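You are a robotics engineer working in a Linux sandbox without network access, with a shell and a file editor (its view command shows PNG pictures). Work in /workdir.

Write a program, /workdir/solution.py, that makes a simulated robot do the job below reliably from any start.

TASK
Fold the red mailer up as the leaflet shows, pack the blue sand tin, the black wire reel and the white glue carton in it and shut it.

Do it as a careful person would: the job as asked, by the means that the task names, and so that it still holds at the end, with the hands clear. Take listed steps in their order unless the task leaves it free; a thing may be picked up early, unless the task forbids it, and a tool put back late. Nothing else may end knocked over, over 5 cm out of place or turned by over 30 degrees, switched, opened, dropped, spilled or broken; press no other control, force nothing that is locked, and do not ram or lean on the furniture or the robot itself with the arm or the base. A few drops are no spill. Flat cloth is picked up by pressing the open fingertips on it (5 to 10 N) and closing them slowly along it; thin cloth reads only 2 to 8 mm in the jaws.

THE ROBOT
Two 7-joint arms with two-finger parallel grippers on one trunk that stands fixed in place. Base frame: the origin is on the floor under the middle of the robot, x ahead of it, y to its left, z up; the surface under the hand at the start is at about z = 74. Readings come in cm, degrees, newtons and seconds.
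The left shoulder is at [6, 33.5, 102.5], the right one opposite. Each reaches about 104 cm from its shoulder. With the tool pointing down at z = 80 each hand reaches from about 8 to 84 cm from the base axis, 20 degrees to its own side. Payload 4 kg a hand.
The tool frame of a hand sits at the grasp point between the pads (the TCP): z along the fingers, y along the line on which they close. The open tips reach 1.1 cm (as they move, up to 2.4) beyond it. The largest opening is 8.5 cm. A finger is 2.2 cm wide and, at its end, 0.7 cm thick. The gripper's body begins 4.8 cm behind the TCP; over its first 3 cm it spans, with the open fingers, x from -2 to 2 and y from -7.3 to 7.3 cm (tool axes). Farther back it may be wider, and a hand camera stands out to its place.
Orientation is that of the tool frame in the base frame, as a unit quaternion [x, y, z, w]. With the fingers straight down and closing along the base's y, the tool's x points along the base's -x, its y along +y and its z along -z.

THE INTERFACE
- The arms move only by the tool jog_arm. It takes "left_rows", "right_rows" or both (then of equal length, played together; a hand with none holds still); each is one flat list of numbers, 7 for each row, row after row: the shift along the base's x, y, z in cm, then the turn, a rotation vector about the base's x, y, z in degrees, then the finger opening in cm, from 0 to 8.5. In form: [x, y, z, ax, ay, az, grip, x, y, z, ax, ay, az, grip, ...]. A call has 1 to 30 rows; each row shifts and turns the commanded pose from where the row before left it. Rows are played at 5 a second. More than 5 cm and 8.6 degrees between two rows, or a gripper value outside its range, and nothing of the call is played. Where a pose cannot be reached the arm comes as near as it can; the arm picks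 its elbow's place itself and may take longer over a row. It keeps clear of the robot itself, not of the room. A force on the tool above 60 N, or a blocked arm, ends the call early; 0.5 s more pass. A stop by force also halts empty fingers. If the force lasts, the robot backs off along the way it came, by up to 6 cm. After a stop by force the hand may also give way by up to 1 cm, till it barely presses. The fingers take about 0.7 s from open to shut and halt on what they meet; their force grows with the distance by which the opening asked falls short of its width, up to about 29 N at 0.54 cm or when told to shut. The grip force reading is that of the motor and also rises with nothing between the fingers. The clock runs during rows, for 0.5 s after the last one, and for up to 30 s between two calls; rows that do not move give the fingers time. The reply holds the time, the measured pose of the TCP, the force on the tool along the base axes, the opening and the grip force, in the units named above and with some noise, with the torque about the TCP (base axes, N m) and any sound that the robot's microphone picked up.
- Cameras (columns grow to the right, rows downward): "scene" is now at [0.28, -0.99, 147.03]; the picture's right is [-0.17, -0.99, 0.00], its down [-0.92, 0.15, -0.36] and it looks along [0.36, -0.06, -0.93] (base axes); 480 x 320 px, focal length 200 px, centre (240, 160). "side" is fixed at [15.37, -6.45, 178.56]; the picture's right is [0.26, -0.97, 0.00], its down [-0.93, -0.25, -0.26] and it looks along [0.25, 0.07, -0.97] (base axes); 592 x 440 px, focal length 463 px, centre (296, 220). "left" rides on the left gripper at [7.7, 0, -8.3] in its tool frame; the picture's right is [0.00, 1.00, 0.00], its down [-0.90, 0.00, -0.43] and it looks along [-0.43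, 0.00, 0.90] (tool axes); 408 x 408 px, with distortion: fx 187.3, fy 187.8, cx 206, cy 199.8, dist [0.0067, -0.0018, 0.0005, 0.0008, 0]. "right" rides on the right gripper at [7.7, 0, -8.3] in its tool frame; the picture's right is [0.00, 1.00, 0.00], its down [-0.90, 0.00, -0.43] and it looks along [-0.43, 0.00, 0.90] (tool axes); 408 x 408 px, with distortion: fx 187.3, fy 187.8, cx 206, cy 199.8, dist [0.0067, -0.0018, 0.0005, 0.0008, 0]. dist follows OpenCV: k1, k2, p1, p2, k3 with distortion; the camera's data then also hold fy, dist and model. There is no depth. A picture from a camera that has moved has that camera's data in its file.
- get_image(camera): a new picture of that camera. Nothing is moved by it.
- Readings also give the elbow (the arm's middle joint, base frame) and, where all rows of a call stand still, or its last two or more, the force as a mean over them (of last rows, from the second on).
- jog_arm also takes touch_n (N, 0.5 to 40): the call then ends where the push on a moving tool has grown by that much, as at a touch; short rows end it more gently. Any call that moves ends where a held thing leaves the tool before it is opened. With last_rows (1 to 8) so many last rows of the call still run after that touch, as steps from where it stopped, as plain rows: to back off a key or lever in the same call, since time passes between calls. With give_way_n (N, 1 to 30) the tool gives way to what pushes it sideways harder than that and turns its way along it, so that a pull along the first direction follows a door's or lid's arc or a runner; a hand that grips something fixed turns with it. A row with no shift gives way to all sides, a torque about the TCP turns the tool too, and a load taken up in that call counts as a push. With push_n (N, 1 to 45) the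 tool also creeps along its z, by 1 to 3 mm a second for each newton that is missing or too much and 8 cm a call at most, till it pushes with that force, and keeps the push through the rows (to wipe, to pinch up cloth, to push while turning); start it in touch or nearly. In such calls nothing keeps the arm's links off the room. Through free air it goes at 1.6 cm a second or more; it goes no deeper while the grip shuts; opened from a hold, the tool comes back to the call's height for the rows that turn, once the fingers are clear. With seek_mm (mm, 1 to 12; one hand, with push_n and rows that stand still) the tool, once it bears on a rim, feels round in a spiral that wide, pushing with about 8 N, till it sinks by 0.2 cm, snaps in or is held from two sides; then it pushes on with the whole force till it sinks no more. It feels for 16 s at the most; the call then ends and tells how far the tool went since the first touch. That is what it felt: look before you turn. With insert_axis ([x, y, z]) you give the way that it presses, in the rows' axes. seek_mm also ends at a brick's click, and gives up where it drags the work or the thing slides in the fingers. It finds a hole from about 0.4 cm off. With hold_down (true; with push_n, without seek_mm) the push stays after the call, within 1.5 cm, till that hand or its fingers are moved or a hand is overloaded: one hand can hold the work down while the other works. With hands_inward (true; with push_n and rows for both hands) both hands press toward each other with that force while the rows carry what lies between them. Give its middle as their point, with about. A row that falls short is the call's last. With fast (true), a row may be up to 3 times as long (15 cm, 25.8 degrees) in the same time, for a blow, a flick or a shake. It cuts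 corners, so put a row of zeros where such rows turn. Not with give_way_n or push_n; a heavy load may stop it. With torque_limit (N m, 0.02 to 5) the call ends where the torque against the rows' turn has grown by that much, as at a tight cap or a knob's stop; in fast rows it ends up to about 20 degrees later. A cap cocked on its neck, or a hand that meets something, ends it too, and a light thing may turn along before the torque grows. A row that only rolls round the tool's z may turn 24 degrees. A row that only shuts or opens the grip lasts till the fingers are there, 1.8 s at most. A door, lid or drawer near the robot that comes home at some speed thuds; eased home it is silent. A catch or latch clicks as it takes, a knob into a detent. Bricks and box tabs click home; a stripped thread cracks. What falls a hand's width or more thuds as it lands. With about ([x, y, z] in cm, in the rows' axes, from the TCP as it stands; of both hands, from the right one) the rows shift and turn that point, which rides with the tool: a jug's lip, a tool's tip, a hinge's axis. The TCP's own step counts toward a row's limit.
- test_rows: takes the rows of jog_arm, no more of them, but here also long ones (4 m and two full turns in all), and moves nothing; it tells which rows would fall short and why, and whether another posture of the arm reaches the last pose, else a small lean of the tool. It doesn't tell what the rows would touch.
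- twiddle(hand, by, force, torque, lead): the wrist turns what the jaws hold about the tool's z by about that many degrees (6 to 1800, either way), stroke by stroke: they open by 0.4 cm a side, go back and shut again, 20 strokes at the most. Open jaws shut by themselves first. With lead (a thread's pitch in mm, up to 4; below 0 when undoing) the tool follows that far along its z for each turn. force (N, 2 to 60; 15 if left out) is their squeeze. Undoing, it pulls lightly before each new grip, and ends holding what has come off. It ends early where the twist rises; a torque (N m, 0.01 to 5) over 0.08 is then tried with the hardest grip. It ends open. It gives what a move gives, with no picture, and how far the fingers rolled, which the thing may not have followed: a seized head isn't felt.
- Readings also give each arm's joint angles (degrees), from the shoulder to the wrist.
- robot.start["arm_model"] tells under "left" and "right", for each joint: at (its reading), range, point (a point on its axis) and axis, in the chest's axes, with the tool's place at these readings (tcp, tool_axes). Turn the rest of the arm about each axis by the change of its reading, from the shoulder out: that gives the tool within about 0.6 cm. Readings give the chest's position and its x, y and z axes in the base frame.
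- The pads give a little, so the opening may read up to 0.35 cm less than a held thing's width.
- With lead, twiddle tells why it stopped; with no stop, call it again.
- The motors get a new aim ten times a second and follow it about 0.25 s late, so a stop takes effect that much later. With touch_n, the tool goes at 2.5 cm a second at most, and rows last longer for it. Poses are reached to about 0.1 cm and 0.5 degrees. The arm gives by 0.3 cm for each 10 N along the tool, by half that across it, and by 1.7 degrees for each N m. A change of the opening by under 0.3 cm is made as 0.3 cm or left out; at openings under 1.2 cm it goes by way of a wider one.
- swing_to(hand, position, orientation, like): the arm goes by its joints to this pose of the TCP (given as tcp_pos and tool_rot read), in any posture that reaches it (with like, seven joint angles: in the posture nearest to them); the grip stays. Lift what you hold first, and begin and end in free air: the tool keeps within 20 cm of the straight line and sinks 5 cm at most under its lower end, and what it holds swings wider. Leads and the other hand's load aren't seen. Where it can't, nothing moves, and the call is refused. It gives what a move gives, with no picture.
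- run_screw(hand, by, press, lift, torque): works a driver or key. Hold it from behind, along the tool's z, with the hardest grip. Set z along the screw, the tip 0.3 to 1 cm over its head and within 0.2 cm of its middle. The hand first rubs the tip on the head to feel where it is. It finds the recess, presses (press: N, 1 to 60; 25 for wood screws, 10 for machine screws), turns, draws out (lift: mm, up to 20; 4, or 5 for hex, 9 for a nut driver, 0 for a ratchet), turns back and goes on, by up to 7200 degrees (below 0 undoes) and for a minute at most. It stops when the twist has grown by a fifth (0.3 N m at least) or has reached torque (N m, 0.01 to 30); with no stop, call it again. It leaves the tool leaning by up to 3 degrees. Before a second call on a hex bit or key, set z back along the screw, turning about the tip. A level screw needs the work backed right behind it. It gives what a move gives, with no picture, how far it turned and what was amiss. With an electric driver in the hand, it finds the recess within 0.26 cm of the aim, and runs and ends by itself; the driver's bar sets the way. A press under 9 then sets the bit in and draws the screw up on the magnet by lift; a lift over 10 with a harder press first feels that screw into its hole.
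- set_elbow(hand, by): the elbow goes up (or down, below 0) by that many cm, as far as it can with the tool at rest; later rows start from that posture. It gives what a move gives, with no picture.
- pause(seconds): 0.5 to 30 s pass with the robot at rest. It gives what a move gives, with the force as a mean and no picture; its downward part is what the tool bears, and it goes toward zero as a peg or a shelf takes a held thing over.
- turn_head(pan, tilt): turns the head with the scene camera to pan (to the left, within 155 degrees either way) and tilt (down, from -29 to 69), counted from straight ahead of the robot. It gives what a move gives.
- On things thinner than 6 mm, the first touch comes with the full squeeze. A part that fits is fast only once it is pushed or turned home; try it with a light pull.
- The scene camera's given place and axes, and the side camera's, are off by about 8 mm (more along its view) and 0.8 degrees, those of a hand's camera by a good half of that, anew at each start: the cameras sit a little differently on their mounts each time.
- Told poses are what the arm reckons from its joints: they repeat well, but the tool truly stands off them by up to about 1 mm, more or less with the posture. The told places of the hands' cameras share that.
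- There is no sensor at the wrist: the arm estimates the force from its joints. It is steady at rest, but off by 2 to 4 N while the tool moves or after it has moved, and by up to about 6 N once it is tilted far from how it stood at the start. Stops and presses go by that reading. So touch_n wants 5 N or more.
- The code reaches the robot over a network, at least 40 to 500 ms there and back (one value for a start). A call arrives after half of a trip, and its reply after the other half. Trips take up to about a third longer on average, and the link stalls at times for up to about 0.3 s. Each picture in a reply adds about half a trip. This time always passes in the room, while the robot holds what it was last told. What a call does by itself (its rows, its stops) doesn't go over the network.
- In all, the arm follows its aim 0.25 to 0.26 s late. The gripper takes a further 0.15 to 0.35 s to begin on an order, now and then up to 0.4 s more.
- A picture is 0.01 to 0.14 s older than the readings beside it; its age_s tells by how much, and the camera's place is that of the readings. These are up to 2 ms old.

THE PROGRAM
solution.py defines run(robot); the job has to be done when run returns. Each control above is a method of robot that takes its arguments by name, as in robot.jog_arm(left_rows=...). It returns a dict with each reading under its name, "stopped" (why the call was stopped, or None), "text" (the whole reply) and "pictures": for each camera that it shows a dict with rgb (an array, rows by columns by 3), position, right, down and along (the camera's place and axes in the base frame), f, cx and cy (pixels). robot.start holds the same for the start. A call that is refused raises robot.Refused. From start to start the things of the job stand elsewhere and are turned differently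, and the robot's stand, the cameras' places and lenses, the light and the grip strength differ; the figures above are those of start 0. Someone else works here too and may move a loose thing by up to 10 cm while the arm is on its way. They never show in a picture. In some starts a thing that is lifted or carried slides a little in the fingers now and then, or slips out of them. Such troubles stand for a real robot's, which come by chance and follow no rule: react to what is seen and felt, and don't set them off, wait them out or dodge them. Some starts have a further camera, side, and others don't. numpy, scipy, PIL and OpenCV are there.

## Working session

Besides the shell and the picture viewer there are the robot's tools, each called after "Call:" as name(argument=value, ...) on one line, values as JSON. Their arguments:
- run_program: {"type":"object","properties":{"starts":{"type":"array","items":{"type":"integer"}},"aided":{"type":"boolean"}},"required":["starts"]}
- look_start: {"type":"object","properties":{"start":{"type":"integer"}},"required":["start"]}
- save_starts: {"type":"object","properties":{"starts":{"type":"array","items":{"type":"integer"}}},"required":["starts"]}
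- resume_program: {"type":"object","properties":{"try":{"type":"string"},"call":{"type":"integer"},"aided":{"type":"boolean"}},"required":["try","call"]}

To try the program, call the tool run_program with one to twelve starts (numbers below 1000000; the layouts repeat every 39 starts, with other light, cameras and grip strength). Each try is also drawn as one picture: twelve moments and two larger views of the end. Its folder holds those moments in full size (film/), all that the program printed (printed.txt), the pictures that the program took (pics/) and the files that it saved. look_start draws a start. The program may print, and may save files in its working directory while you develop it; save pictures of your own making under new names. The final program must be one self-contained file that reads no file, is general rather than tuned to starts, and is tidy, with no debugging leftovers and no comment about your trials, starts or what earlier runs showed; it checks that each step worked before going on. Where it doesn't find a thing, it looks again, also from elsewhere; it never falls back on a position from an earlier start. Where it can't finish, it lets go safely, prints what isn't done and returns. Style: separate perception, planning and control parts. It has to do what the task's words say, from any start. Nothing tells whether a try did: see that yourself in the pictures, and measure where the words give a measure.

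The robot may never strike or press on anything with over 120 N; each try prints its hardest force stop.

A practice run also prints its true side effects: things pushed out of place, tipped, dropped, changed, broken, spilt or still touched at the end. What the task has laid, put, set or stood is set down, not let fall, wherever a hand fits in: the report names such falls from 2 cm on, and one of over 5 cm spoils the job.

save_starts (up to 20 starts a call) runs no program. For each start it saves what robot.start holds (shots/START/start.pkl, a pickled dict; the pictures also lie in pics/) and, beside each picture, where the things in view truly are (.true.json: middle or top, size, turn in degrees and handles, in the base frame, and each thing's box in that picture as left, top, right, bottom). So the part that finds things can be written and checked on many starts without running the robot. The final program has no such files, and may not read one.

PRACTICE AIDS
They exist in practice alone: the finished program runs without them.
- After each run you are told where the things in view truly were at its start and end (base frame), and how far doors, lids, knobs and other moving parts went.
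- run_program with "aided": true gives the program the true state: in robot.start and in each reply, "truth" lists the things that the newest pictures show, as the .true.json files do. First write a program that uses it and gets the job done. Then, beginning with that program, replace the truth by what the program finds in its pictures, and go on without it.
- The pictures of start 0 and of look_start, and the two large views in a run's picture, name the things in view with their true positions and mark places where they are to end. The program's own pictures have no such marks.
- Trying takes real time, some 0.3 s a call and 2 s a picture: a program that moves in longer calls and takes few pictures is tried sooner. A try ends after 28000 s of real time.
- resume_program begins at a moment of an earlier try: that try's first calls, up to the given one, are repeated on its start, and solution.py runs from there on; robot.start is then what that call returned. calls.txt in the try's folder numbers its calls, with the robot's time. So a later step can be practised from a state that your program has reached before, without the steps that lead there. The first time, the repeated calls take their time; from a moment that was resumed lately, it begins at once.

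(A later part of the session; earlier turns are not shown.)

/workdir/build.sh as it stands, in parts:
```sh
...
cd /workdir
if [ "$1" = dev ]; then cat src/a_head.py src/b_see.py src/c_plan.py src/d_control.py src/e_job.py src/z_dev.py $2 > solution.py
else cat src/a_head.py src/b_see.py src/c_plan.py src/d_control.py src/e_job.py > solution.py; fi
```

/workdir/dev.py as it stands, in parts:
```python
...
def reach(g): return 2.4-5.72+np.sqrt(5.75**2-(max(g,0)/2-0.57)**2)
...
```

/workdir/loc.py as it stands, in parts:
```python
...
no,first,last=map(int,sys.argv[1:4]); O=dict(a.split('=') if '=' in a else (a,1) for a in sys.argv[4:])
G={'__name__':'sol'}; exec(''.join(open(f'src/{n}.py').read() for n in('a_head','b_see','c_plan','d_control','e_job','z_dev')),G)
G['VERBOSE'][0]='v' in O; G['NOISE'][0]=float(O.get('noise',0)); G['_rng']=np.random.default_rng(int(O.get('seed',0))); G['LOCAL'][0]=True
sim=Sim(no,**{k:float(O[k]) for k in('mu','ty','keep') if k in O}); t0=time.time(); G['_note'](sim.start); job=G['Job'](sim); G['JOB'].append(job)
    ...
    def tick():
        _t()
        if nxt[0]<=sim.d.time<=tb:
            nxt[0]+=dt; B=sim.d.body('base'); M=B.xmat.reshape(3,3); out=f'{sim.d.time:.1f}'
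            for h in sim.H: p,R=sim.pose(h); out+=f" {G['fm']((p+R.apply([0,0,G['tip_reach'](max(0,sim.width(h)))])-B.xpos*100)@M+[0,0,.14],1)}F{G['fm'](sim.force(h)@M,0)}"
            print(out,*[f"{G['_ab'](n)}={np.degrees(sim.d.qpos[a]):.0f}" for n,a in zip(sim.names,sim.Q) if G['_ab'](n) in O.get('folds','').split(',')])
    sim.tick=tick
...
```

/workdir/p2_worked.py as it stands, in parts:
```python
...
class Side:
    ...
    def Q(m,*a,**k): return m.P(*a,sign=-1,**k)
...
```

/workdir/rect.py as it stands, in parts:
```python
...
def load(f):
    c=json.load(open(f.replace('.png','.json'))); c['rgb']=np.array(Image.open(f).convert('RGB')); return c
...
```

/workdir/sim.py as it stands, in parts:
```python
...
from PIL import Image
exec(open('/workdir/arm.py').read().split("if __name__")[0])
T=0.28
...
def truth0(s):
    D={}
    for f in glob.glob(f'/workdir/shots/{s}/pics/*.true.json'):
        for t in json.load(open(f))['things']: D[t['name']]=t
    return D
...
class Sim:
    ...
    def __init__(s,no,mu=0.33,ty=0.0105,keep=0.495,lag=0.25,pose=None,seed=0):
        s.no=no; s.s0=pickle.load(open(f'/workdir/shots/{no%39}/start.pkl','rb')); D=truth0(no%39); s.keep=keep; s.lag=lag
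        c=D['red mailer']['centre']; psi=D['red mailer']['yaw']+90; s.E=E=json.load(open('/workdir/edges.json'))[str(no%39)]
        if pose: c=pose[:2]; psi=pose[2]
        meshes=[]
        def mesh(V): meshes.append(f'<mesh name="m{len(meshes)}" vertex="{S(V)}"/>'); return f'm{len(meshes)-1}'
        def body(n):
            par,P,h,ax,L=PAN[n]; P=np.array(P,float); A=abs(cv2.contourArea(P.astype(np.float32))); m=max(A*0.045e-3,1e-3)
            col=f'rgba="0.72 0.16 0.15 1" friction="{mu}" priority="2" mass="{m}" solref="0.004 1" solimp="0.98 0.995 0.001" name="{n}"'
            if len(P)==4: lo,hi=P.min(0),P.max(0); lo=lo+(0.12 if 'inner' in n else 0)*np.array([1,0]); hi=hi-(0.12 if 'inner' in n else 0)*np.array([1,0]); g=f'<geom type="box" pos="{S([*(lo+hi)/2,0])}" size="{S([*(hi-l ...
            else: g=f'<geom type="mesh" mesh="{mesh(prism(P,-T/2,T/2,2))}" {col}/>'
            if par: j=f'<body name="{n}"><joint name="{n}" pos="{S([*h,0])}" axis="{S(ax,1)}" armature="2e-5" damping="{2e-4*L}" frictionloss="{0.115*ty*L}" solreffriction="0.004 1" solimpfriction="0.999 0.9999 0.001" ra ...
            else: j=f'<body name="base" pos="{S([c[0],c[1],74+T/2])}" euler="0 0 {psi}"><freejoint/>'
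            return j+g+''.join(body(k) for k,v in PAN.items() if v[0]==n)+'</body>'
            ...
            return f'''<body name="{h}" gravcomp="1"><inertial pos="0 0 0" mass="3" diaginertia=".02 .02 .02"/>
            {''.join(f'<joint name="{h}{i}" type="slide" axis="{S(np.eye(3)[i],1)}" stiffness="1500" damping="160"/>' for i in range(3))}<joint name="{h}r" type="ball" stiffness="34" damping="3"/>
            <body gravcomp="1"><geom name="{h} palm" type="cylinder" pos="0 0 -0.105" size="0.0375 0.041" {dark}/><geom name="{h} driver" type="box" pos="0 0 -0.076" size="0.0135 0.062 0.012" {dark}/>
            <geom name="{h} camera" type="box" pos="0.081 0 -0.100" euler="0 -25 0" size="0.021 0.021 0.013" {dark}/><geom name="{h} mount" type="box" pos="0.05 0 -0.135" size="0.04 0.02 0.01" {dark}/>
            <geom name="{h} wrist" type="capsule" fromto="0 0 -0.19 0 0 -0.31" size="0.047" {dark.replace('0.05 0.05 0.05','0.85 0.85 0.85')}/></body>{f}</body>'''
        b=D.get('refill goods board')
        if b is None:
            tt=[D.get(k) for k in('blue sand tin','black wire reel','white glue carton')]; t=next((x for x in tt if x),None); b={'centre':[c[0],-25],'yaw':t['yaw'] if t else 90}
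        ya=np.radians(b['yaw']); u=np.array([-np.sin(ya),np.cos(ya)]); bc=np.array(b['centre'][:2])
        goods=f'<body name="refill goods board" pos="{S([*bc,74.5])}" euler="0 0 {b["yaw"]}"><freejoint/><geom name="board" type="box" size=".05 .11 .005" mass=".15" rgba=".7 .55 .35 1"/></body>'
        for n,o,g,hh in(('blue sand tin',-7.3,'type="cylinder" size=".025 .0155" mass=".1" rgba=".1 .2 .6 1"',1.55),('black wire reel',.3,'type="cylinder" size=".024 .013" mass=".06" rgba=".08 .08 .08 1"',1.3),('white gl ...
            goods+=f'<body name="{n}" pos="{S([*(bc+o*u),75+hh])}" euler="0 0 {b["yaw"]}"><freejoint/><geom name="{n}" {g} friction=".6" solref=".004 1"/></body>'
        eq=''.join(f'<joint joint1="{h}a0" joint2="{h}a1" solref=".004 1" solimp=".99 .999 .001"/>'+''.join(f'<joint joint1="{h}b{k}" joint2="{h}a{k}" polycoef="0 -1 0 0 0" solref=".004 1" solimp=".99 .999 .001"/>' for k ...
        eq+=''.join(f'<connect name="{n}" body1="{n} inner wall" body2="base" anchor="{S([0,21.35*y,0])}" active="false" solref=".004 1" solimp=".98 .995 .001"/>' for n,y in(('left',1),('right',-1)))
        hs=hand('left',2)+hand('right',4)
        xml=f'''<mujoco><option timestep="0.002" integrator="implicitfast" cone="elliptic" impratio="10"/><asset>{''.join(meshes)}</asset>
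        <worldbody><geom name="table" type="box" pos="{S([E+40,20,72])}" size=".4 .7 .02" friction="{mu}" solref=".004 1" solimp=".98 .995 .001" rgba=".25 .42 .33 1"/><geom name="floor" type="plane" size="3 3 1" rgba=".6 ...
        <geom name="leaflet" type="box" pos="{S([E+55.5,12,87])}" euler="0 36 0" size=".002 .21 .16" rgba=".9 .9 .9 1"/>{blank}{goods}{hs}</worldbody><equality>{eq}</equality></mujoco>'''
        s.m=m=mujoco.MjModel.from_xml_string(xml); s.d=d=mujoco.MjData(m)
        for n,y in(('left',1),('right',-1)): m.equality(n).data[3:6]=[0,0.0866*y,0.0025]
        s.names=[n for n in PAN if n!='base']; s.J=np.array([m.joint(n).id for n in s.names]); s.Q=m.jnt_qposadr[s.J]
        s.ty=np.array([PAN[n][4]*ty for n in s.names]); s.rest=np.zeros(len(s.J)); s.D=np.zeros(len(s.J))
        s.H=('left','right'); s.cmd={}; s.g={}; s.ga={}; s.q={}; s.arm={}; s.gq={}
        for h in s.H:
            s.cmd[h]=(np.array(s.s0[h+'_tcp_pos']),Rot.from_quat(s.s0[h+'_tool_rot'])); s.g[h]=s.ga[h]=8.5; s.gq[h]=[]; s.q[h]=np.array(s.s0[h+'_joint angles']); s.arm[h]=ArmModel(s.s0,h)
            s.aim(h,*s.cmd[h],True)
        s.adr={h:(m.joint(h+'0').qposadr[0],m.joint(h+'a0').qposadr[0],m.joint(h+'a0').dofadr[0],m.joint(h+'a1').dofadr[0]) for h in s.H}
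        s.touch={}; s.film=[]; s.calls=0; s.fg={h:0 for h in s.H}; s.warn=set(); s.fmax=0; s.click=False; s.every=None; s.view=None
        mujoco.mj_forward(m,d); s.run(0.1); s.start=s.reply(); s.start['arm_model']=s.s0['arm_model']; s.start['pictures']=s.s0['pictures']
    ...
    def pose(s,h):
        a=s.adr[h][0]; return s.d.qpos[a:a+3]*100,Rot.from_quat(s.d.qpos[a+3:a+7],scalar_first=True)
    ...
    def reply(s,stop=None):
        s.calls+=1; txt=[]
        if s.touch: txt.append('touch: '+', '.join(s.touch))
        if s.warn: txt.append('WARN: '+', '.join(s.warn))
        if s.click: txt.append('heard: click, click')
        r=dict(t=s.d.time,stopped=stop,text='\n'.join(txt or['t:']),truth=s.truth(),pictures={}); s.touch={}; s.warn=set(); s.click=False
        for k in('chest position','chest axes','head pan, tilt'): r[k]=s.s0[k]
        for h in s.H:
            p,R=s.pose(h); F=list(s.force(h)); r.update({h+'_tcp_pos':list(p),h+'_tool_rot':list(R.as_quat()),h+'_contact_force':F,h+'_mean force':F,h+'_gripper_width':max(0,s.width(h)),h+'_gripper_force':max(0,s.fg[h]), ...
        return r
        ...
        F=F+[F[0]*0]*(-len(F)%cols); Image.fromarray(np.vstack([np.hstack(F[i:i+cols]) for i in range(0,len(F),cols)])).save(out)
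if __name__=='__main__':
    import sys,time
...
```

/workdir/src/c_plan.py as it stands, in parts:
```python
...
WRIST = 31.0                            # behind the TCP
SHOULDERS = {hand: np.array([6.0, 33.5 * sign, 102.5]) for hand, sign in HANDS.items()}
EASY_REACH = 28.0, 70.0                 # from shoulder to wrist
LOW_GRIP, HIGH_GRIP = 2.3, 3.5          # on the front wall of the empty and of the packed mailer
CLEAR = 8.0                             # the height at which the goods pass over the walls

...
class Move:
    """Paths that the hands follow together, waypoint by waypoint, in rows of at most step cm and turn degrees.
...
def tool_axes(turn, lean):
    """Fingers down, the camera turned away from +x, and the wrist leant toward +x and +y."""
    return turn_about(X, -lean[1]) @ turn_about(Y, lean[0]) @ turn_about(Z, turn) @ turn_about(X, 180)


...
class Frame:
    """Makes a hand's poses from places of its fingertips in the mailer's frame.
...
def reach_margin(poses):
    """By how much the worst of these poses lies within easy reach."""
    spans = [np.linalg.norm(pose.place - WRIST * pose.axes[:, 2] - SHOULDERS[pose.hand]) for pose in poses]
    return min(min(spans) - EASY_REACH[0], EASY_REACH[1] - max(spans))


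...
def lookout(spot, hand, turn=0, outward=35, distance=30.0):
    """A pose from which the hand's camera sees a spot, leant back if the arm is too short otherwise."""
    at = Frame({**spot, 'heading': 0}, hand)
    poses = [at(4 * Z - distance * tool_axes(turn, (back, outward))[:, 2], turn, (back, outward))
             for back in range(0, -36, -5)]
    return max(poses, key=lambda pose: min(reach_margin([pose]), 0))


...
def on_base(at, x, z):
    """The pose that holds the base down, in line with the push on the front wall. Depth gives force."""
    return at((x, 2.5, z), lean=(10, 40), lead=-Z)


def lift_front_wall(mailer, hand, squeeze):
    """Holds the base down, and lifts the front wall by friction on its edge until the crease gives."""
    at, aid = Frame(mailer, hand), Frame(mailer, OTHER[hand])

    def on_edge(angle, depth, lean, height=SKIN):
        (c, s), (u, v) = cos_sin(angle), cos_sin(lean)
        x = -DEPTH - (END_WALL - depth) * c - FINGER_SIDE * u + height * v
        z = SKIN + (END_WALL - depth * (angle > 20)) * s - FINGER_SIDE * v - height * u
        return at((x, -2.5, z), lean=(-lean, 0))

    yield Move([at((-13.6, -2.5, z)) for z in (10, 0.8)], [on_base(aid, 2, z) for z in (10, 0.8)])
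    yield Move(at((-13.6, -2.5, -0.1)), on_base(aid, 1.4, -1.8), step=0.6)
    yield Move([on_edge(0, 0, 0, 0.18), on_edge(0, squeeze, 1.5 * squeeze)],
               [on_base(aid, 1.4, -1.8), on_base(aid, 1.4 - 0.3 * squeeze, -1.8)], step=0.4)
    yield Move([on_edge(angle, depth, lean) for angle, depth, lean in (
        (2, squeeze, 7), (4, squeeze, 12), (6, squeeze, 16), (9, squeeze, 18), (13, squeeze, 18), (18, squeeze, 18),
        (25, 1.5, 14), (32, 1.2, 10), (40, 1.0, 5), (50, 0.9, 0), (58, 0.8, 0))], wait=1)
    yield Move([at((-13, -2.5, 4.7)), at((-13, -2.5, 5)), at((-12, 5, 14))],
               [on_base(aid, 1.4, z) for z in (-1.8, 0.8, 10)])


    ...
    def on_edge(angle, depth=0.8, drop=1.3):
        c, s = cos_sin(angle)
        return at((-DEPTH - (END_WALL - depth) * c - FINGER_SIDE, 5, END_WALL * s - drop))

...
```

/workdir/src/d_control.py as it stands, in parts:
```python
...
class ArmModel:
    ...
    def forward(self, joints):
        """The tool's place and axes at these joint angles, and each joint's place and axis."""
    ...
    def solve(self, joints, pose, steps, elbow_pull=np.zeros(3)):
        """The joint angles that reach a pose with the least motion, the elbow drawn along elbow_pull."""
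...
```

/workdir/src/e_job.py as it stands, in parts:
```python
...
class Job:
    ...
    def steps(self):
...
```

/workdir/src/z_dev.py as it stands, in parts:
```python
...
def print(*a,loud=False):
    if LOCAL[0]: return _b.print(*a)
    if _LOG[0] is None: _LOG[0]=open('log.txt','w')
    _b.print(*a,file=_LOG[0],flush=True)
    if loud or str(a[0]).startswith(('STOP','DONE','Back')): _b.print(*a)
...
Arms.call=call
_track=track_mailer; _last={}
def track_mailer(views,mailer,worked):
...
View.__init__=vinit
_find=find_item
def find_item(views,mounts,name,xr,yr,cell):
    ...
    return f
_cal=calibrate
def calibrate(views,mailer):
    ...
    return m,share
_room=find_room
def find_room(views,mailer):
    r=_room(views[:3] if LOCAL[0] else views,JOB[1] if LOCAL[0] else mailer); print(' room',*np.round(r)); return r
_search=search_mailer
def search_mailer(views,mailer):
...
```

View /workdir/v/a.png

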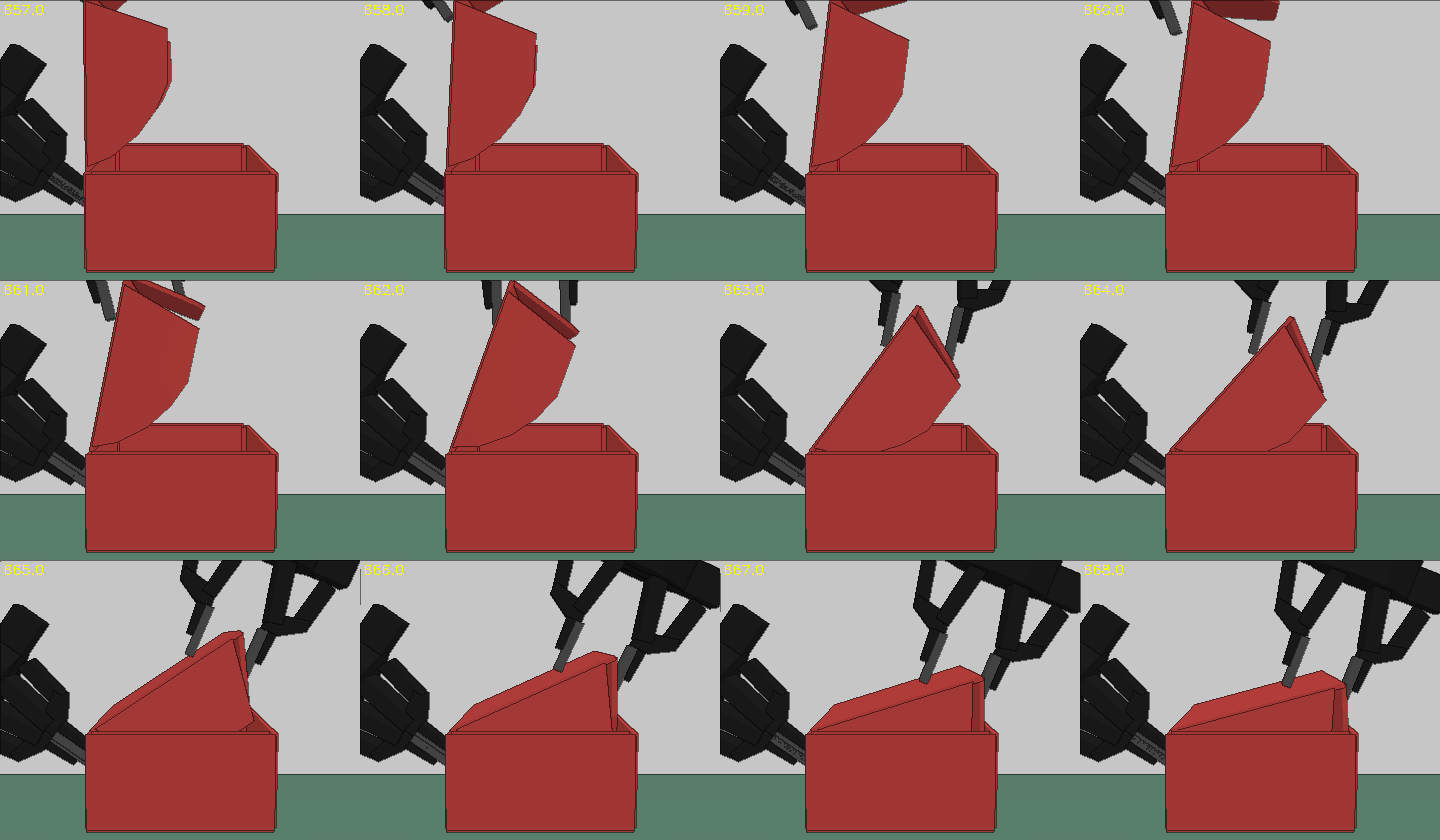

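```bash
cd /workdir; cat > goods.py <<'E'
import sys,pickle,numpy as np
from sim import Sim
no=int(sys.argv[1]); sim=Sim(no)
for i in map(int,sys.argv[2:]):
    d=pickle.load(open(f'/tmp/snap/{no}_{i}.pkl','rb'))[0]; a=sim.m.body('base').id; M=d.xmat[a].reshape(3,3); out=f'{i}'
    for n in('blue sand tin','black wire reel','white glue carton'):
        b=sim.m.body(n).id; R=M.T@d.xmat[b].reshape(3,3); out+=f" {n.split()[-1]}{np.round((d.xpos[b]-d.xpos[a])@M*100,1)} yaw{np.degrees(np.arctan2(R[1,0],R[0,0])):.0f} tilt{np.degrees(np.arccos(min(1,R[2,2]))):.0f}"
    print(out)
E
python3 goods.py 34 8 9 10 11 12 13; python3 goods.py 38 10 13 14; python3 goods.py 8 10 13;  python3 goods.py 13 10 13
```

```text
8 tin[ 2.3 -3.8  1.7] yaw138 tilt0 reel[-10.6  33.6   2.2] yaw-172 tilt0 carton[-9.6 26.5  2.2] yaw-172 tilt0
9 tin[ 2.3 -4.1  1.7] yaw138 tilt0 reel[2.3 2.7 1.4] yaw138 tilt0 carton[-9.6 26.5  2.2] yaw-172 tilt0
10 tin[ 2.3 -4.1  1.7] yaw138 tilt0 reel[2.3 2.7 1.4] yaw138 tilt0 carton[-2.7 -0.   1.4] yaw90 tilt0
11 tin[ 0.7 -4.9  1.7] yaw141 tilt0 reel[0.6 1.8 1.4] yaw134 tilt0 carton[-3.8 -0.4  1.4] yaw90 tilt0
12 tin[ 0.7 -4.9  1.7] yaw141 tilt0 reel[0.7 1.8 1.4] yaw134 tilt0 carton[-3.8 -0.4  1.4] yaw90 tilt0
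13 tin[ 0.8 -4.9  1.7] yaw141 tilt0 reel[0.7 1.8 1.4] yaw134 tilt0 carton[-3.7 -0.4  1.4] yaw90 tilt0
10 tin[ 2.3 -4.1  1.7] yaw120 tilt0 reel[2.3 2.7 1.4] yaw120 tilt0 carton[-2.6  0.   1.4] yaw90 tilt0
13 tin[ 1.2 -4.3  1.7] yaw120 tilt0 reel[1.1 2.1 1.4] yaw119 tilt0 carton[-3.4 -0.2  1.4] yaw89 tilt0
14 tin[ 0.9 -4.9  1.7] yaw113 tilt0 reel[1.4 1.6 1.4] yaw113 tilt0 carton[-3.6 -0.2  1.4] yaw89 tilt0
10 tin[ 2.3 -4.   1.7] yaw144 tilt0 reel[2.3 2.7 1.4] yaw134 tilt0 carton[-2.7  0.   1.4] yaw90 tilt0
13 tin[-0.4 -5.3  1.7] yaw124 tilt0 reel[0.6 0.8 1.4] yaw116 tilt0 carton[-3.7 -0.2  1.4] yaw90 tilt0
10 tin[ 2.3 -4.   1.7] yaw-42 tilt0 reel[2.3 2.7 1.4] yaw-42 tilt0 carton[-2.7  0.   1.4] yaw-90 tilt0
13 tin[ 0.3 -5.3  1.7] yaw-52 tilt0 reel[1.  1.2 1.4] yaw-63 tilt0 carton[-3.7 -0.2  1.4] yaw-90 tilt0
```

```bash
cd /workdir; export OMP_NUM_THREADS=1; python3 - <<'E'
s=open('loc.py').read()
s=s.replace("""            print(out,*[f""","""            if 'goods' in O: out+=f" tilt{np.degrees(np.arccos(min(1,M[2,2]))):.1f} z{B.xpos[2]*100-74.14:.2f}"+''.join(' '+G['fm']((sim.d.body(n).xpos-B.xpos)@M*100,1) for n in('blue sand tin','white glue carton'))
            print(out,*[f""")
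open('loc.py','w').write(s)
E
python3 loc.py 34 10 10 nosave trace=500,545,1.5 goods folds=lid,tf,bw,fw 2>&1 | grep -v -e elbow -e WARN | head -42 | cut -c1-200
```

```text
 see2 t=493 (56.3,8.8,180) q=1.00 fw=89 bw=90 lfe=89 lbe=89 low=89 lwt=91 liw=89 rfe=89 rbe=89 row=89 rwt=91 riw=89
[10] fold the tuck flap t=493
500.0 (-5.7,0.0,3.5)F(0,0,2) (0.1,21.0,28.6)F(0,0,0) tilt0.0 z-0.00 (2.3,-4.1,1.7) (-2.7,0.0,1.4) fw=90 bw=89 lid=-0 tf=-0
501.5 (-5.7,0.0,3.5)F(-1,1,0) (0.2,23.8,28.6)F(0,0,0) tilt0.0 z-0.00 (2.4,-4.0,1.7) (-2.7,0.0,1.4) fw=90 bw=89 lid=-0 tf=-0
503.0 (-5.6,-0.1,4.5)F(0,0,0) (0.0,24.2,28.6)F(0,0,0) tilt0.0 z-0.00 (2.4,-4.0,1.7) (-2.7,0.0,1.4) fw=89 bw=89 lid=0 tf=-0
504.5 (-6.9,-0.1,17.0)F(0,0,0) (0.0,24.2,28.6)F(0,0,0) tilt0.0 z-0.00 (2.4,-4.0,1.7) (-2.7,0.0,1.4) fw=89 bw=89 lid=0 tf=-0
506.0 (-7.5,-2.5,26.7)F(0,0,0) (0.0,23.1,28.6)F(0,0,0) tilt0.0 z-0.00 (2.4,-4.0,1.7) (-2.7,0.0,1.4) fw=89 bw=89 lid=0 tf=-0
507.5 (-1.8,-13.2,28.0)F(0,0,0) (0.0,18.8,28.6)F(0,0,0) tilt0.0 z-0.00 (2.4,-4.0,1.7) (-2.7,0.0,1.4) fw=89 bw=89 lid=0 tf=-0
 see2 t=508 (56.2,11.9,180) q=1.00 
509.0 (0.0,-17.3,28.6)F(0,0,0) (-1.1,16.2,28.3)F(0,0,0) tilt0.0 z-0.00 (2.4,-4.0,1.7) (-2.7,0.0,1.4) fw=89 bw=89 lid=0 tf=-0
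510.5 (0.0,-17.3,28.6)F(0,0,0) (-6.8,10.8,26.3)F(0,0,0) tilt0.0 z-0.00 (2.4,-4.0,1.7) (-2.7,0.0,1.4) fw=89 bw=89 lid=0 tf=-0
512.0 (0.0,-17.3,28.6)F(0,0,0) (-5.7,4.0,10.1)F(0,0,0) tilt0.0 z-0.00 (2.4,-4.0,1.7) (-2.7,0.0,1.4) fw=89 bw=89 lid=0 tf=-0
513.5 (0.0,-17.3,28.6)F(0,0,0) (-5.7,3.0,6.7)F(0,0,0) tilt0.0 z-0.00 (2.4,-4.0,1.7) (-2.7,0.0,1.4) fw=89 bw=89 lid=0 tf=-0
515.0 (0.0,-17.3,28.6)F(0,0,0) (-5.7,2.3,4.5)F(0,0,0) tilt0.0 z-0.00 (2.4,-4.0,1.7) (-2.7,0.0,1.4) fw=89 bw=89 lid=0 tf=-0
516.5 (0.0,-17.3,28.6)F(0,0,0) (-5.7,2.1,3.6)F(0,0,1) tilt0.0 z-0.00 (2.5,-4.0,1.7) (-2.6,0.0,1.4) fw=90 bw=89 lid=0 tf=-0
518.0 (2.6,-21.3,23.0)F(0,0,0) (-5.7,2.1,3.6)F(0,0,1) tilt0.0 z-0.00 (2.5,-4.0,1.7) (-2.6,0.0,1.4) fw=90 bw=89 lid=0 tf=-0
519.5 (3.8,-19.8,21.5)F(0,0,0) (-5.7,2.1,3.6)F(0,0,1) tilt0.0 z-0.00 (2.5,-4.0,1.7) (-2.6,0.0,1.4) fw=90 bw=89 lid=0 tf=-0
521.0 (5.6,-13.8,20.1)F(0,0,0) (-5.7,2.1,3.6)F(0,0,1) tilt0.0 z-0.00 (2.5,-4.0,1.7) (-2.6,0.0,1.4) fw=90 bw=89 lid=0 tf=-0
522.5 (5.6,-6.0,20.1)F(0,0,0) (-5.7,2.1,3.6)F(0,0,1) tilt0.0 z-0.00 (2.5,-4.0,1.7) (-2.6,0.0,1.4) fw=90 bw=89 lid=0 tf=-0
524.0 (5.7,-6.0,20.3)F(0,0,2) (-5.6,2.1,3.6)F(0,0,1) tilt0.0 z-0.00 (2.4,-4.0,1.7) (-2.7,-0.1,1.4) fw=90 bw=90 lid=-1 tf=0
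525.5 (4.2,-5.8,19.5)F(-4,3,-6) (-5.6,2.1,3.6)F(1,-3,5) tilt0.6 z0.06 (2.3,-3.7,1.7) (-2.9,0.0,1.4) fw=91 bw=89 lid=2 tf=26
527.0 (3.6,-5.8,18.1)F(-2,2,-7) (-5.5,2.1,3.6)F(1,-2,2) tilt2.3 z0.23 (1.1,-3.7,1.7) (-3.2,-0.1,1.4) fw=92 bw=89 lid=3 tf=53
528.5 (2.5,-5.8,16.9)F(0,1,0) (-5.6,2.1,3.5)F(1,-1,1) tilt0.6 z0.06 (0.9,-3.8,1.7) (-3.1,-0.2,1.4) fw=91 bw=91 lid=5 tf=80
530.0 (2.4,-5.8,16.6)F(-1,1,5) (-5.7,2.1,3.5)F(1,-1,1) tilt0.0 z-0.00 (0.9,-3.8,1.7) (-3.1,-0.2,1.4) fw=90 bw=92 lid=5 tf=91
531.5 (2.4,-5.8,16.3)F(-2,0,9) (-5.7,2.1,3.5)F(2,-1,1) tilt0.0 z-0.00 (0.8,-3.8,1.7) (-3.2,-0.2,1.4) fw=90 bw=92 lid=6 tf=102
   t=532 touch: left link~right lid wing
533.0 (2.7,-5.8,17.0)F(-1,2,-4) (-5.6,2.1,3.5)F(1,-2,3) tilt0.6 z0.06 (0.5,-4.0,1.7) (-3.4,-0.4,1.4) fw=91 bw=92 lid=4 tf=77
   t=534 touch: left link~right lid wing
534.5 (3.7,-5.9,17.7)F(0,0,0) (-5.5,2.1,3.5)F(0,0,-2) tilt2.8 z0.37 (0.4,-4.6,1.7) (-3.7,-0.5,1.4) fw=92 bw=92 lid=1 tf=54
536.0 (2.9,-5.8,18.5)F(0,0,0) (-5.7,2.1,3.5)F(0,-1,0) tilt0.0 z-0.00 (0.4,-4.7,1.7) (-3.7,-0.5,1.4) fw=90 bw=92 lid=0 tf=53
537.5 (3.3,-16.2,18.6)F(0,0,0) (-5.7,2.1,3.5)F(0,0,0) tilt0.0 z-0.00 (0.4,-4.7,1.7) (-3.7,-0.5,1.4) fw=90 bw=92 lid=0 tf=53
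539.0 (5.6,-20.0,19.7)F(0,0,0) (-5.7,2.1,3.5)F(0,0,0) tilt0.0 z-0.00 (0.4,-4.7,1.7) (-3.7,-0.5,1.4) fw=90 bw=92 lid=0 tf=53
540.5 (6.0,-21.2,20.0)F(0,0,0) (-5.7,2.2,4.7)F(0,0,0) tilt0.0 z-0.00 (0.4,-4.6,1.7) (-3.8,-0.5,1.4) fw=89 bw=92 lid=0 tf=53
542.0 (6.0,-21.2,20.0)F(0,0,0) (-6.6,6.0,17.5)F(0,0,0) tilt0.0 z-0.00 (0.4,-4.6,1.7) (-3.8,-0.5,1.4) fw=89 bw=92 lid=0 tf=52
543.5 (5.0,-20.5,21.5)F(0,0,0) (-7.5,9.9,25.9)F(0,0,0) tilt0.0 z-0.00 (0.4,-4.6,1.7) (-3.8,-0.5,1.4) fw=89 bw=92 lid=0 tf=52
 see2 t=546 (56.2,11.7,180) q=1.00 tf=52
real 5 sim 546 fmax 22
```

```bash
cd /workdir; cat > kin.py <<'E'
"""kin.py [starts..] [v]: kinematics only; every step is taken to work. Prints the worst margins per layout."""
import sys,pickle,json,os,numpy as np
from scipy.spatial.transform import Rotation as Rot
from sim import truth0
SRC=''.join(open(f'src/{n}.py').read() for n in('a_head','b_see','c_plan','d_control','e_job'))
def seg(a,b,c,d):
    t=np.linspace(0,1,9)[:,None]; P=a+t*(b-a); Q=c+t*(d-c); return np.linalg.norm(P[:,None]-Q[None],axis=2).min()
def one(no,V):
    G={'__name__':'sol'}; exec(SRC,G); s0=pickle.load(open(f'shots/{no}/start.pkl','rb')); D=truth0(no); E=json.load(open('edges.json'))[str(no)]
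    BD=json.load(open('boards.json'))[str(no)] if os.path.exists('boards.json') else None
    ya=np.radians(BD[2]); u=np.array([-np.sin(ya),np.cos(ya)]); goods={n:np.r_[np.array(BD[:2])+o*u,75] for n,o in zip(G['GOODS'],(-7.3,.3,7.4))}
    W={}; cur=['']; N={'elbow':0,'rows':0}
    class R:
        Refused=ValueError; start=s0
        def __init__(s): s.M={h:G['ArmModel'](s0,h) for h in G['HANDS']}; s.q={h:np.array(s0[h+'_joint angles']) for h in s.M}; s.g={h:8.5 for h in s.M}; s.c={h:G['Pose'](h,*s.M[h].forward(s.q[h])[:2],0) for h in s.M}; s.P={}
        def reply(s):
            r=dict(stopped=None,text='',t=0)
            for h in s.M: r.update({h+'_tcp_pos':s.c[h].place,h+'_tool_rot':Rot.from_matrix(s.c[h].axes).as_quat(),h+'_gripper_width':s.g[h],h+'_joint angles':s.q[h],h+'_contact_force':[0,0,0]})
            return r
        def low(s,k,v):
            if v<W.get(k,(1e9,))[0]: W[k]=(v,cur[0])
        def check(s):
            for h in s.M:
                p,T,P,A=s.M[h].forward(s.q[h]); s.P[h]=(P[3],P[5],p); q=s.q[h]; d=np.linalg.norm(s.c[h].place-31*s.c[h].axes[:,2]-G['SHOULDERS'][h]); H=h[0].upper()
                s.low(H+'far',72.5-d-.5); s.low(H+'near',d-26); s.low(H+'q2',(q[1]-5)/2); rg=s.M[h].ranges
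                for i in(0,2,4,5,6): s.low(H+f'j{i+1}',min(q[i]-rg[i,0],rg[i,1]-q[i])-4)
                s.low(H+'elbz',P[3][2]-100)
                if h=='right': s.low('Relby',P[3][1]+42)
                s.low(H+'mast',min(seg(P[3],P[5],np.array([-4,0,70.]),np.array([-4,0,150.])),seg(P[5],p,np.array([-4,0,70.]),np.array([-4,0,150.])))-17)
            a,b=s.P.values(); s.low('arms',min(seg(a[0],a[1],b[0],b[1]),seg(a[1],a[1]*.45+a[2]*.55,b[1],b[1]*.45+b[2]*.55),seg(a[0],a[1],b[1],b[1]*.45+b[2]*.55),seg(b[0],b[1],a[1],a[1]*.45+a[2]*.55))-11)
        def jog_arm(s,left_rows=None,right_rows=None,**kw):
            rows={h:np.reshape(r,(-1,7)) for h,r in(('left',left_rows),('right',right_rows)) if r is not None}
            for i in range(len(next(iter(rows.values())))):
                N['rows']+=1; moved=False
                for h,r in rows.items():
                    s.g[h]=r[i,6]
                    if abs(r[i,:6]).max()<1e-3: continue
                    moved=True; c=s.c[h]=s.c[h]._replace(place=s.c[h].place+r[i,:3],axes=G['turn_about'](r[i,3:6])@s.c[h].axes)
                    if np.linalg.norm(c.place-31*c.axes[:,2]-G['SHOULDERS'][h])<72.3: s.q[h]=s.M[h].solve(s.q[h],c,3)
                if moved: s.check()
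            return s.reply()
        def set_elbow(s,hand,by):
            N['elbow']+=1; z0=s.M[hand].forward(s.q[hand])[2][3][2]
            for _ in range(40):
                s.q[hand]=s.M[hand].solve(s.q[hand],s.c[hand],3,np.array([0,0,1.]))
                if s.M[hand].forward(s.q[hand])[2][3][2]>z0+by: break
            if V>1: print('  elbow',hand,cur[0],s.q[hand].round())
            return s.reply()
        def swing_to(s,hand,position,orientation,like):
            s.c[hand]=G['Pose'](hand,np.array(position),Rot.from_quat(orientation).as_matrix(),0); s.q[hand]=s.M[hand].solve(np.array(like),s.c[hand],20); N['swing']=N.get('swing',0)+1; return s.reply()
    job=G['Job'](R()); m=D['red mailer']; true={'x':m['centre'][0],'y':m['centre'][1],'heading':m['yaw']+90}; packed=set()
    G['Arms'].view=lambda s,c:None; G['search_mailer']=lambda v,m:{**m,**true}; G['calibrate']=lambda v,m:(m,1); G['track_mailer']=lambda v,m,w:(m,1)
    G['find_room']=lambda v,m:G['Room'](E,E+46,BD[1]+5*abs(np.sin(ya))+11*abs(np.cos(ya)),72)
    G['find_item']=lambda v,m,n,xr,yr,c:G['Found'](goods[n],BD[2],float(n not in packed))
    job.holds=lambda n:packed.add(n) or True; job.is_packed=lambda n:n in packed
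    play=G['Arms'].play; step=[0]
    def p(s,moves):
        for i,mv in enumerate(moves):
            if len(mv.paths)==1 and mv.step==0.3 and mv.wait==0.6: s.clicks+=2
            cur[0]=f"{step[0]}:{sys._getframe(1).f_code.co_name[:9]}{i}"; play(s,[mv])
    G['Arms'].play=p
    for step[0],(what,f) in enumerate(job.steps()):
        try: f()
        except G['Trouble'] as e: print(no,'STOP',what,e); break
        if step[0]==0: W.clear()
    print(f"{no:2d} ({true['x']:.0f},{true['y']:.0f},{true['heading']:.0f}) E{E:.0f} el{N['elbow']} sw{N['swing']}",*[f'{k}{v:.1f}@{w}' for k,(v,w) in W.items() if v<(4 if V else 0)],flush=True)
if __name__=='__main__':
    A=[int(a) for a in sys.argv[1:] if a.isdigit()] or range(39); V=sys.argv.count('v')
    from multiprocessing import Pool
    with Pool(2) as P: P.starmap(one,[(n,V) for n in A],1)
E
cat > boards.py <<'E'
import json,pickle,numpy as np
from sim import truth0
G={}; exec(''.join(open(f'src/{n}.py').read() for n in('a_head','b_see')),G); out={}
for s in range(39):
    D=truth0(s); b=D.get('refill goods board')
    if b: out[s]=[*b['centre'][:2],b['yaw']]; continue
    print(s,{k:(v['centre'],v['yaw']) for k,v in D.items() if k in G['GOODS']})
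json.dump(out,open('boards.json','w'))
E
python3 boards.py
```

```text
2 {'blue sand tin': ([56.4, -23.0, 76.5], -85.0), 'black wire reel': ([63.9, -22.4, 76.3], -85.0), 'white glue carton': ([71.0, -21.7, 76.3], -85.0)}
7 {'blue sand tin': ([51.6, -20.6, 76.5], -85.0), 'black wire reel': ([59.1, -19.9, 76.3], -85.0), 'white glue carton': ([66.2, -19.3, 76.3], -85.0)}
8 {'blue sand tin': ([37.7, -29.1, 76.5], -14.0), 'black wire reel': ([39.5, -21.7, 76.3], -14.0), 'white glue carton': ([41.2, -14.8, 76.3], -14.0)}
9 {'blue sand tin': ([44.9, -22.1, 76.5], 95.0), 'black wire reel': ([37.4, -22.7, 76.3], 95.0), 'white glue carton': ([30.3, -23.4, 76.3], 95.0)}
16 {'blue sand tin': ([32.7, -31.6, 76.5], -114.0), 'black wire reel': ([39.6, -34.7, 76.3], -114.0), 'white glue carton': ([46.1, -37.6, 76.3], -114.0)}
17 {'blue sand tin': ([46.8, -29.3, 76.5], -46.0), 'black wire reel': ([52.3, -24.0, 76.3], -46.0), 'white glue carton': ([57.4, -19.1, 76.3], -46.0)}
23 {'blue sand tin': ([39.5, -25.2, 76.5], -49.0), 'black wire reel': ([45.2, -20.2, 76.3], -49.0), 'white glue carton': ([50.5, -15.5, 76.3], -49.0)}
29 {'blue sand tin': ([31.2, -27.1, 76.5], -26.0), 'black wire reel': ([34.6, -20.3, 76.3], -26.0), 'white glue carton': ([37.8, -14.0, 76.3], -26.0)}
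```

```bash
cd /workdir; export OMP_NUM_THREADS=1; python3 - <<'E'
s=open('boards.py').read()
s=s.replace("    print(s,{k:(v['centre'],v['yaw']) for k,v in D.items() if k in G['GOODS']})","    t=D['black wire reel']; a=np.radians(t['yaw']); out[s]=[*(np.array(t['centre'][:2])-.3*np.array([-np.sin(a),np.cos(a)])),t['yaw']]")
open('boards.py','w').write(s)
s=open('sim.py').read()
i=s.index("        b=D.get('refill goods board')"); j=s.index("        ya=np.radians(b['yaw'])")
s=s[:i]+"        b=json.load(open('/workdir/boards.json'))[str(no%39)]; b={'centre':b[:2],'yaw':b[2]}\n"+s[j:]
open('sim.py','w').write(s)
E
python3 boards.py; time python3 kin.py 38 8 34 13 2>&1 | cut -c1-600
```

```text
38 (55,11,6) E40 el6 sw2 Rfar-0.2@7:transfer0
 8 (30,5,0) E20 el115 sw2 Lq2-38.8@1:with_eith0 Lmast-15.7@1:with_eith0 Rfar-1.7@7:transfer0 Rq2-5.4@1:with_eith0 Rj5-124.7@2:<lambda>0 Rj7-76.7@13:shut5
34 (63,10,-26) E51 el14 sw2 Lfar-4.2@13:shut1 Lj6-9.5@13:shut1 Rfar-3.2@7:transfer0 Rj6-0.7@8:transfer0
13 (32,16,-2) E19 el9 sw2 Lq2-4.8@3:with_eith0 Rfar-2.5@7:transfer0 Rq2-1.8@9:hover_ove0 Rmast-0.9@1:with_eith3
real	0m20.295s
user	0m35.462s
sys	0m0.122s
```

```bash
cd /workdir; export OMP_NUM_THREADS=1; python3 - <<'E'
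s=open('kin.py').read()
s=s.replace("""cur[0]=f"{step[0]}:{sys._getframe(1).f_code.co_name[:9]}{i}"; play""","""cur[0]=f"{step[0]}:{mv.src}{i}"; play""")
s=s.replace("    play=G['Arms'].play; step=[0]\n","    play=G['Arms'].play; step=[0]; mi=G['Move'].__init__\n    def init(s,*a,**k): mi(s,*a,**k); s.src=sys._getframe(1).f_code.co_name[:9]\n    G['Move'].__init__=init\n")
open('kin.py','w').write(s)
s=open('src/c_plan.py').read()
s=s.replace('''EASY_REACH = 28.0, 70.0                 # from shoulder to wrist
''','''EASY_REACH = 28.0, 70.0                 # from shoulder to wrist
UPPER_ARM, FOREARM = 42.0, 31.4
''')
s=s.replace('''    """By how much the worst of these poses lies within easy reach."""
    spans = [np.linalg.norm(pose.place - WRIST * pose.axes[:, 2] - SHOULDERS[pose.hand]) for pose in poses]
    return min(min(spans) - EASY_REACH[0], EASY_REACH[1] - max(spans))
''','''    """By how much the worst of these poses lies within easy reach, the upper arm short of upright."""
    wrists = np.array([pose.place - WRIST * pose.axes[:, 2] - SHOULDERS[pose.hand] for pose in poses])
    spans, from_above = np.linalg.norm([wrists, wrists - UPPER_ARM * Z], axis=2)
    return min(spans.min() - EASY_REACH[0], EASY_REACH[1] - spans.max(), from_above.min() - FOREARM - 8)
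''')
s=s.replace('''    """A pose from which the hand's camera sees a spot, leant back if the arm is too short otherwise."""
    at = Frame({**spot, 'heading': 0}, hand)
    poses = [at(4 * Z - distance * tool_axes(turn, (back, outward))[:, 2], turn, (back, outward))
             for back in range(0, -36, -5)]''','''    """A pose from which the hand's camera sees a spot, leant ahead or back as far as the arm needs it."""
    at = Frame({**spot, 'heading': 0}, hand)
    poses = [at(4 * Z - distance * tool_axes(turn, (ahead, outward))[:, 2], turn, (ahead, outward))
             for ahead in sorted(range(-35, 21, 5), key=abs)]''')
s=s.replace('''    yield Move([at((-13.6, -2.5, z)) for z in (10, 0.8)], [on_base(aid, 2, z) for z in (10, 0.8)])
    yield Move(at((-13.6, -2.5, -0.1)), on_base(aid, 1.4, -1.8), step=0.6)
    yield Move([on_edge(0, 0, 0, 0.18), on_edge(0, squeeze, 1.5 * squeeze)],''','''    yield Move([at((-13.3, -2.5, z)) for z in (10, 0.8)], [on_base(aid, 2, z) for z in (10, 0.8)])
    yield Move(at((-13.1, -2.5, 0.1)), on_base(aid, 1.4, -1.8), step=0.6)
    yield Move([on_edge(0, 0, 0), on_edge(0, squeeze, 1.5 * squeeze)],''')
s=s.replace("def on_edge(angle, depth, lean, height=SKIN):","def on_edge(angle, depth, lean, height=SKIN - 0.02):")
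open('src/c_plan.py','w').write(s)
E
python3 -c "
import pickle,numpy as np
m=pickle.load(open('shots/0/start.pkl','rb'))['arm_model']['right']; print(m['range'],np.linalg.norm(np.diff(m['point'],axis=0),axis=1).round(1))"; time python3 kin.py 2>&1 | cut -c1-300
```

```text
[[-175.0, 175.0], [-126.0, 126.0], [-175.0, 175.0], [2.0, 145.0], [-175.0, 175.0], [-117.0, 117.0], [-175.0, 175.0]] [12.9 21.  21.  20.9 10.6 16.8]
 1 (50,18,18) E38 el6 sw2 Rfar-1.6@7:way_out0
 0 (34,18,22) E20 el65 sw2 Rfar-3.4@3:carry5 Rq2-0.4@9:hover_ove0 Rj3-21.8@13:shut_lid0 Rj5-12.5@8:pick_up1 Rj6-50.8@3:park0
 2 (63,14,4) E50 el20 sw2 Lfar-3.4@13:shut_lid1 Lj3-11.5@13:park0 Lj5-44.2@13:park0 Lj6-20.6@13:shut_lid2 Rfar-3.4@7:way_out0 Rj6-0.3@8:way_out0
 3 (43,3,-8) E29 el6 sw2 Rfar-0.0@7:way_out0
 5 (60,14,13) E49 el11 sw2 Lfar-3.1@13:shut_lid1 Lj6-16.3@13:shut_lid1 Rfar-2.7@7:way_out0
 4 (42,12,-33) E30 el109 sw2 Rfar-0.0@7:way_out0 Rj5-108.8@12:fold_wing2 Rj7-77.8@13:shut_lid5 Relby-2.0@2:park0 Rmast-0.4@1:lift_fron3
 6 (52,14,-9) E42 el6 sw2 Lj6-0.9@13:shut_lid1 Rfar-0.0@7:way_out0
 7 (50,17,-15) E39 el6 sw2 Rfar-0.0@7:way_out0
 8 (30,5,0) E20 el107 sw2 Rfar-5.0@3:carry5 Rj3-42.7@6:roll_side13 Rj5-115.5@12:fold_wing2 Rj6-3.5@3:park0 Rmast-7.0@1:lift_fron3
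 9 (36,6,-11) E26 el107 sw2 Rfar-0.0@7:way_out0 Rj5-108.8@12:fold_wing2 Rj7-77.9@13:shut_lid5 Rmast-4.0@1:lift_fron3
10 (39,12,20) E24 el10 sw2 Lq2-1.9@3:carry0 Rfar-3.0@7:way_out0 Rmast-0.8@1:lift_fron3
11 (34,13,18) E20 el71 sw2 Rfar-3.8@3:carry5 Rj3-22.0@13:shut_lid0 Rj5-8.6@9:hover_ove0 Rj6-49.6@3:park0 Rmast-6.4@1:lift_fron3
12 (45,14,17) E29 el6 sw2 Rfar-1.5@7:way_out0
13 (32,16,-2) E19 el9 sw2 Rfar-5.8@3:carry5 Rq2-0.8@9:hover_ove0 Rj6-1.0@3:park0 Rmast-2.0@1:lift_fron3
14 (44,16,4) E28 el7 sw2 Rfar-1.9@7:way_out0
15 (53,12,20) E40 el5 sw2 Rfar-0.9@7:way_out0
16 (40,1,23) E24 el5 sw2 Rfar-0.0@7:way_out0
17 (52,8,-30) E38 el5 sw2 Rfar-0.0@7:way_out0
18 (43,19,-5) E29 el5 sw2 Rfar-0.0@7:way_out0
19 (39,13,-35) E24 el6 sw2 Lq2-0.2@3:carry0 Rfar-0.0@7:way_out0 Rmast-1.1@1:lift_fron3
20 (40,8,-5) E26 el6 sw2 Rfar-0.0@7:way_out0 Rmast-1.7@1:lift_fron3
21 (45,12,19) E29 el6 sw2 Rfar-0.0@7:way_out0
22 (33,15,6) E20 el13 sw2 Rfar-7.7@3:carry5 Rmast-1.8@1:lift_fron3
23 (45,16,11) E29 el9 sw2 Rfar-2.2@7:way_out0
24 (53,14,-24) E40 el5 sw2 Rfar-1.1@7:way_out0
25 (45,18,20) E30 el7 sw2 Rfar-0.5@7:way_out0
27 (44,11,-34) E28 el6 sw2 Rfar-1.1@7:way_out0
26 (35,17,5) E19 el104 sw2 Rfar-4.7@3:carry5 Rj3-42.6@6:roll_side13 Rj5-114.9@12:fold_wing2 Rj6-15.0@3:park0 Rj7-40.3@9:hover_ove0
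28 (62,15,-14) E50 el52 sw2 Lfar-2.4@13:shut_lid1 Lj3-11.5@13:park0 Lj5-43.7@13:park0 Lj6-16.1@13:shut_lid1 Rfar-3.6@7:way_out0 Rj3-29.9@13:park0 Rj5-106.6@12:fold_wing2 Rj6-3.9@8:way_out0
29 (34,10,-16) E19 el105 sw2 Rfar-6.0@3:carry5 Rj3-43.0@6:roll_side13 Rj5-117.4@12:fold_wing2 Rj6-7.1@3:park0 Rmast-4.8@1:lift_fron3
30 (40,4,5) E28 el6 sw2 Rfar-0.0@7:way_out0 Rmast-0.6@1:lift_fron3
31 (33,9,-4) E20 el63 sw2 Rfar-3.4@3:carry5 Rq2-0.3@9:hover_ove0 Rj3-15.1@6:right_bac0 Rj5-7.3@7:hover_ove0 Rj6-50.7@3:park0 Rmast-8.6@1:lift_fron3 arms-1.7@13:shut_lid1
32 (49,17,-8) E40 el8 sw2 Rfar-2.0@7:way_out0
33 (36,19,-22) E24 el6 sw2 Lq2-1.2@3:carry0 Rfar-1.7@7:way_out0
34 (63,10,-26) E51 el14 sw2 Lfar-4.2@13:shut_lid1 Lj6-9.5@13:shut_lid1 Rfar-3.2@7:way_out0 Rj6-0.7@8:way_out0
35 (32,10,-33) E19 el9 sw2 Rfar-3.8@3:carry5 Rq2-1.4@9:hover_ove0 Rmast-6.4@1:lift_fron3
36 (35,-1,20) E25 el5 sw2 Rfar-0.0@7:way_out0
37 (34,11,29) E20 el73 sw2 Lq2-3.8@1:park0 Rfar-3.4@3:carry5 Rj3-21.7@13:shut_lid0 Rj5-9.7@9:hover_ove0 Rj6-50.8@3:park0
38 (55,11,6) E40 el5 sw2 Rfar-0.2@7:way_out0
real	3m36.744s
user	7m5.221s
sys	0m0.451s
```

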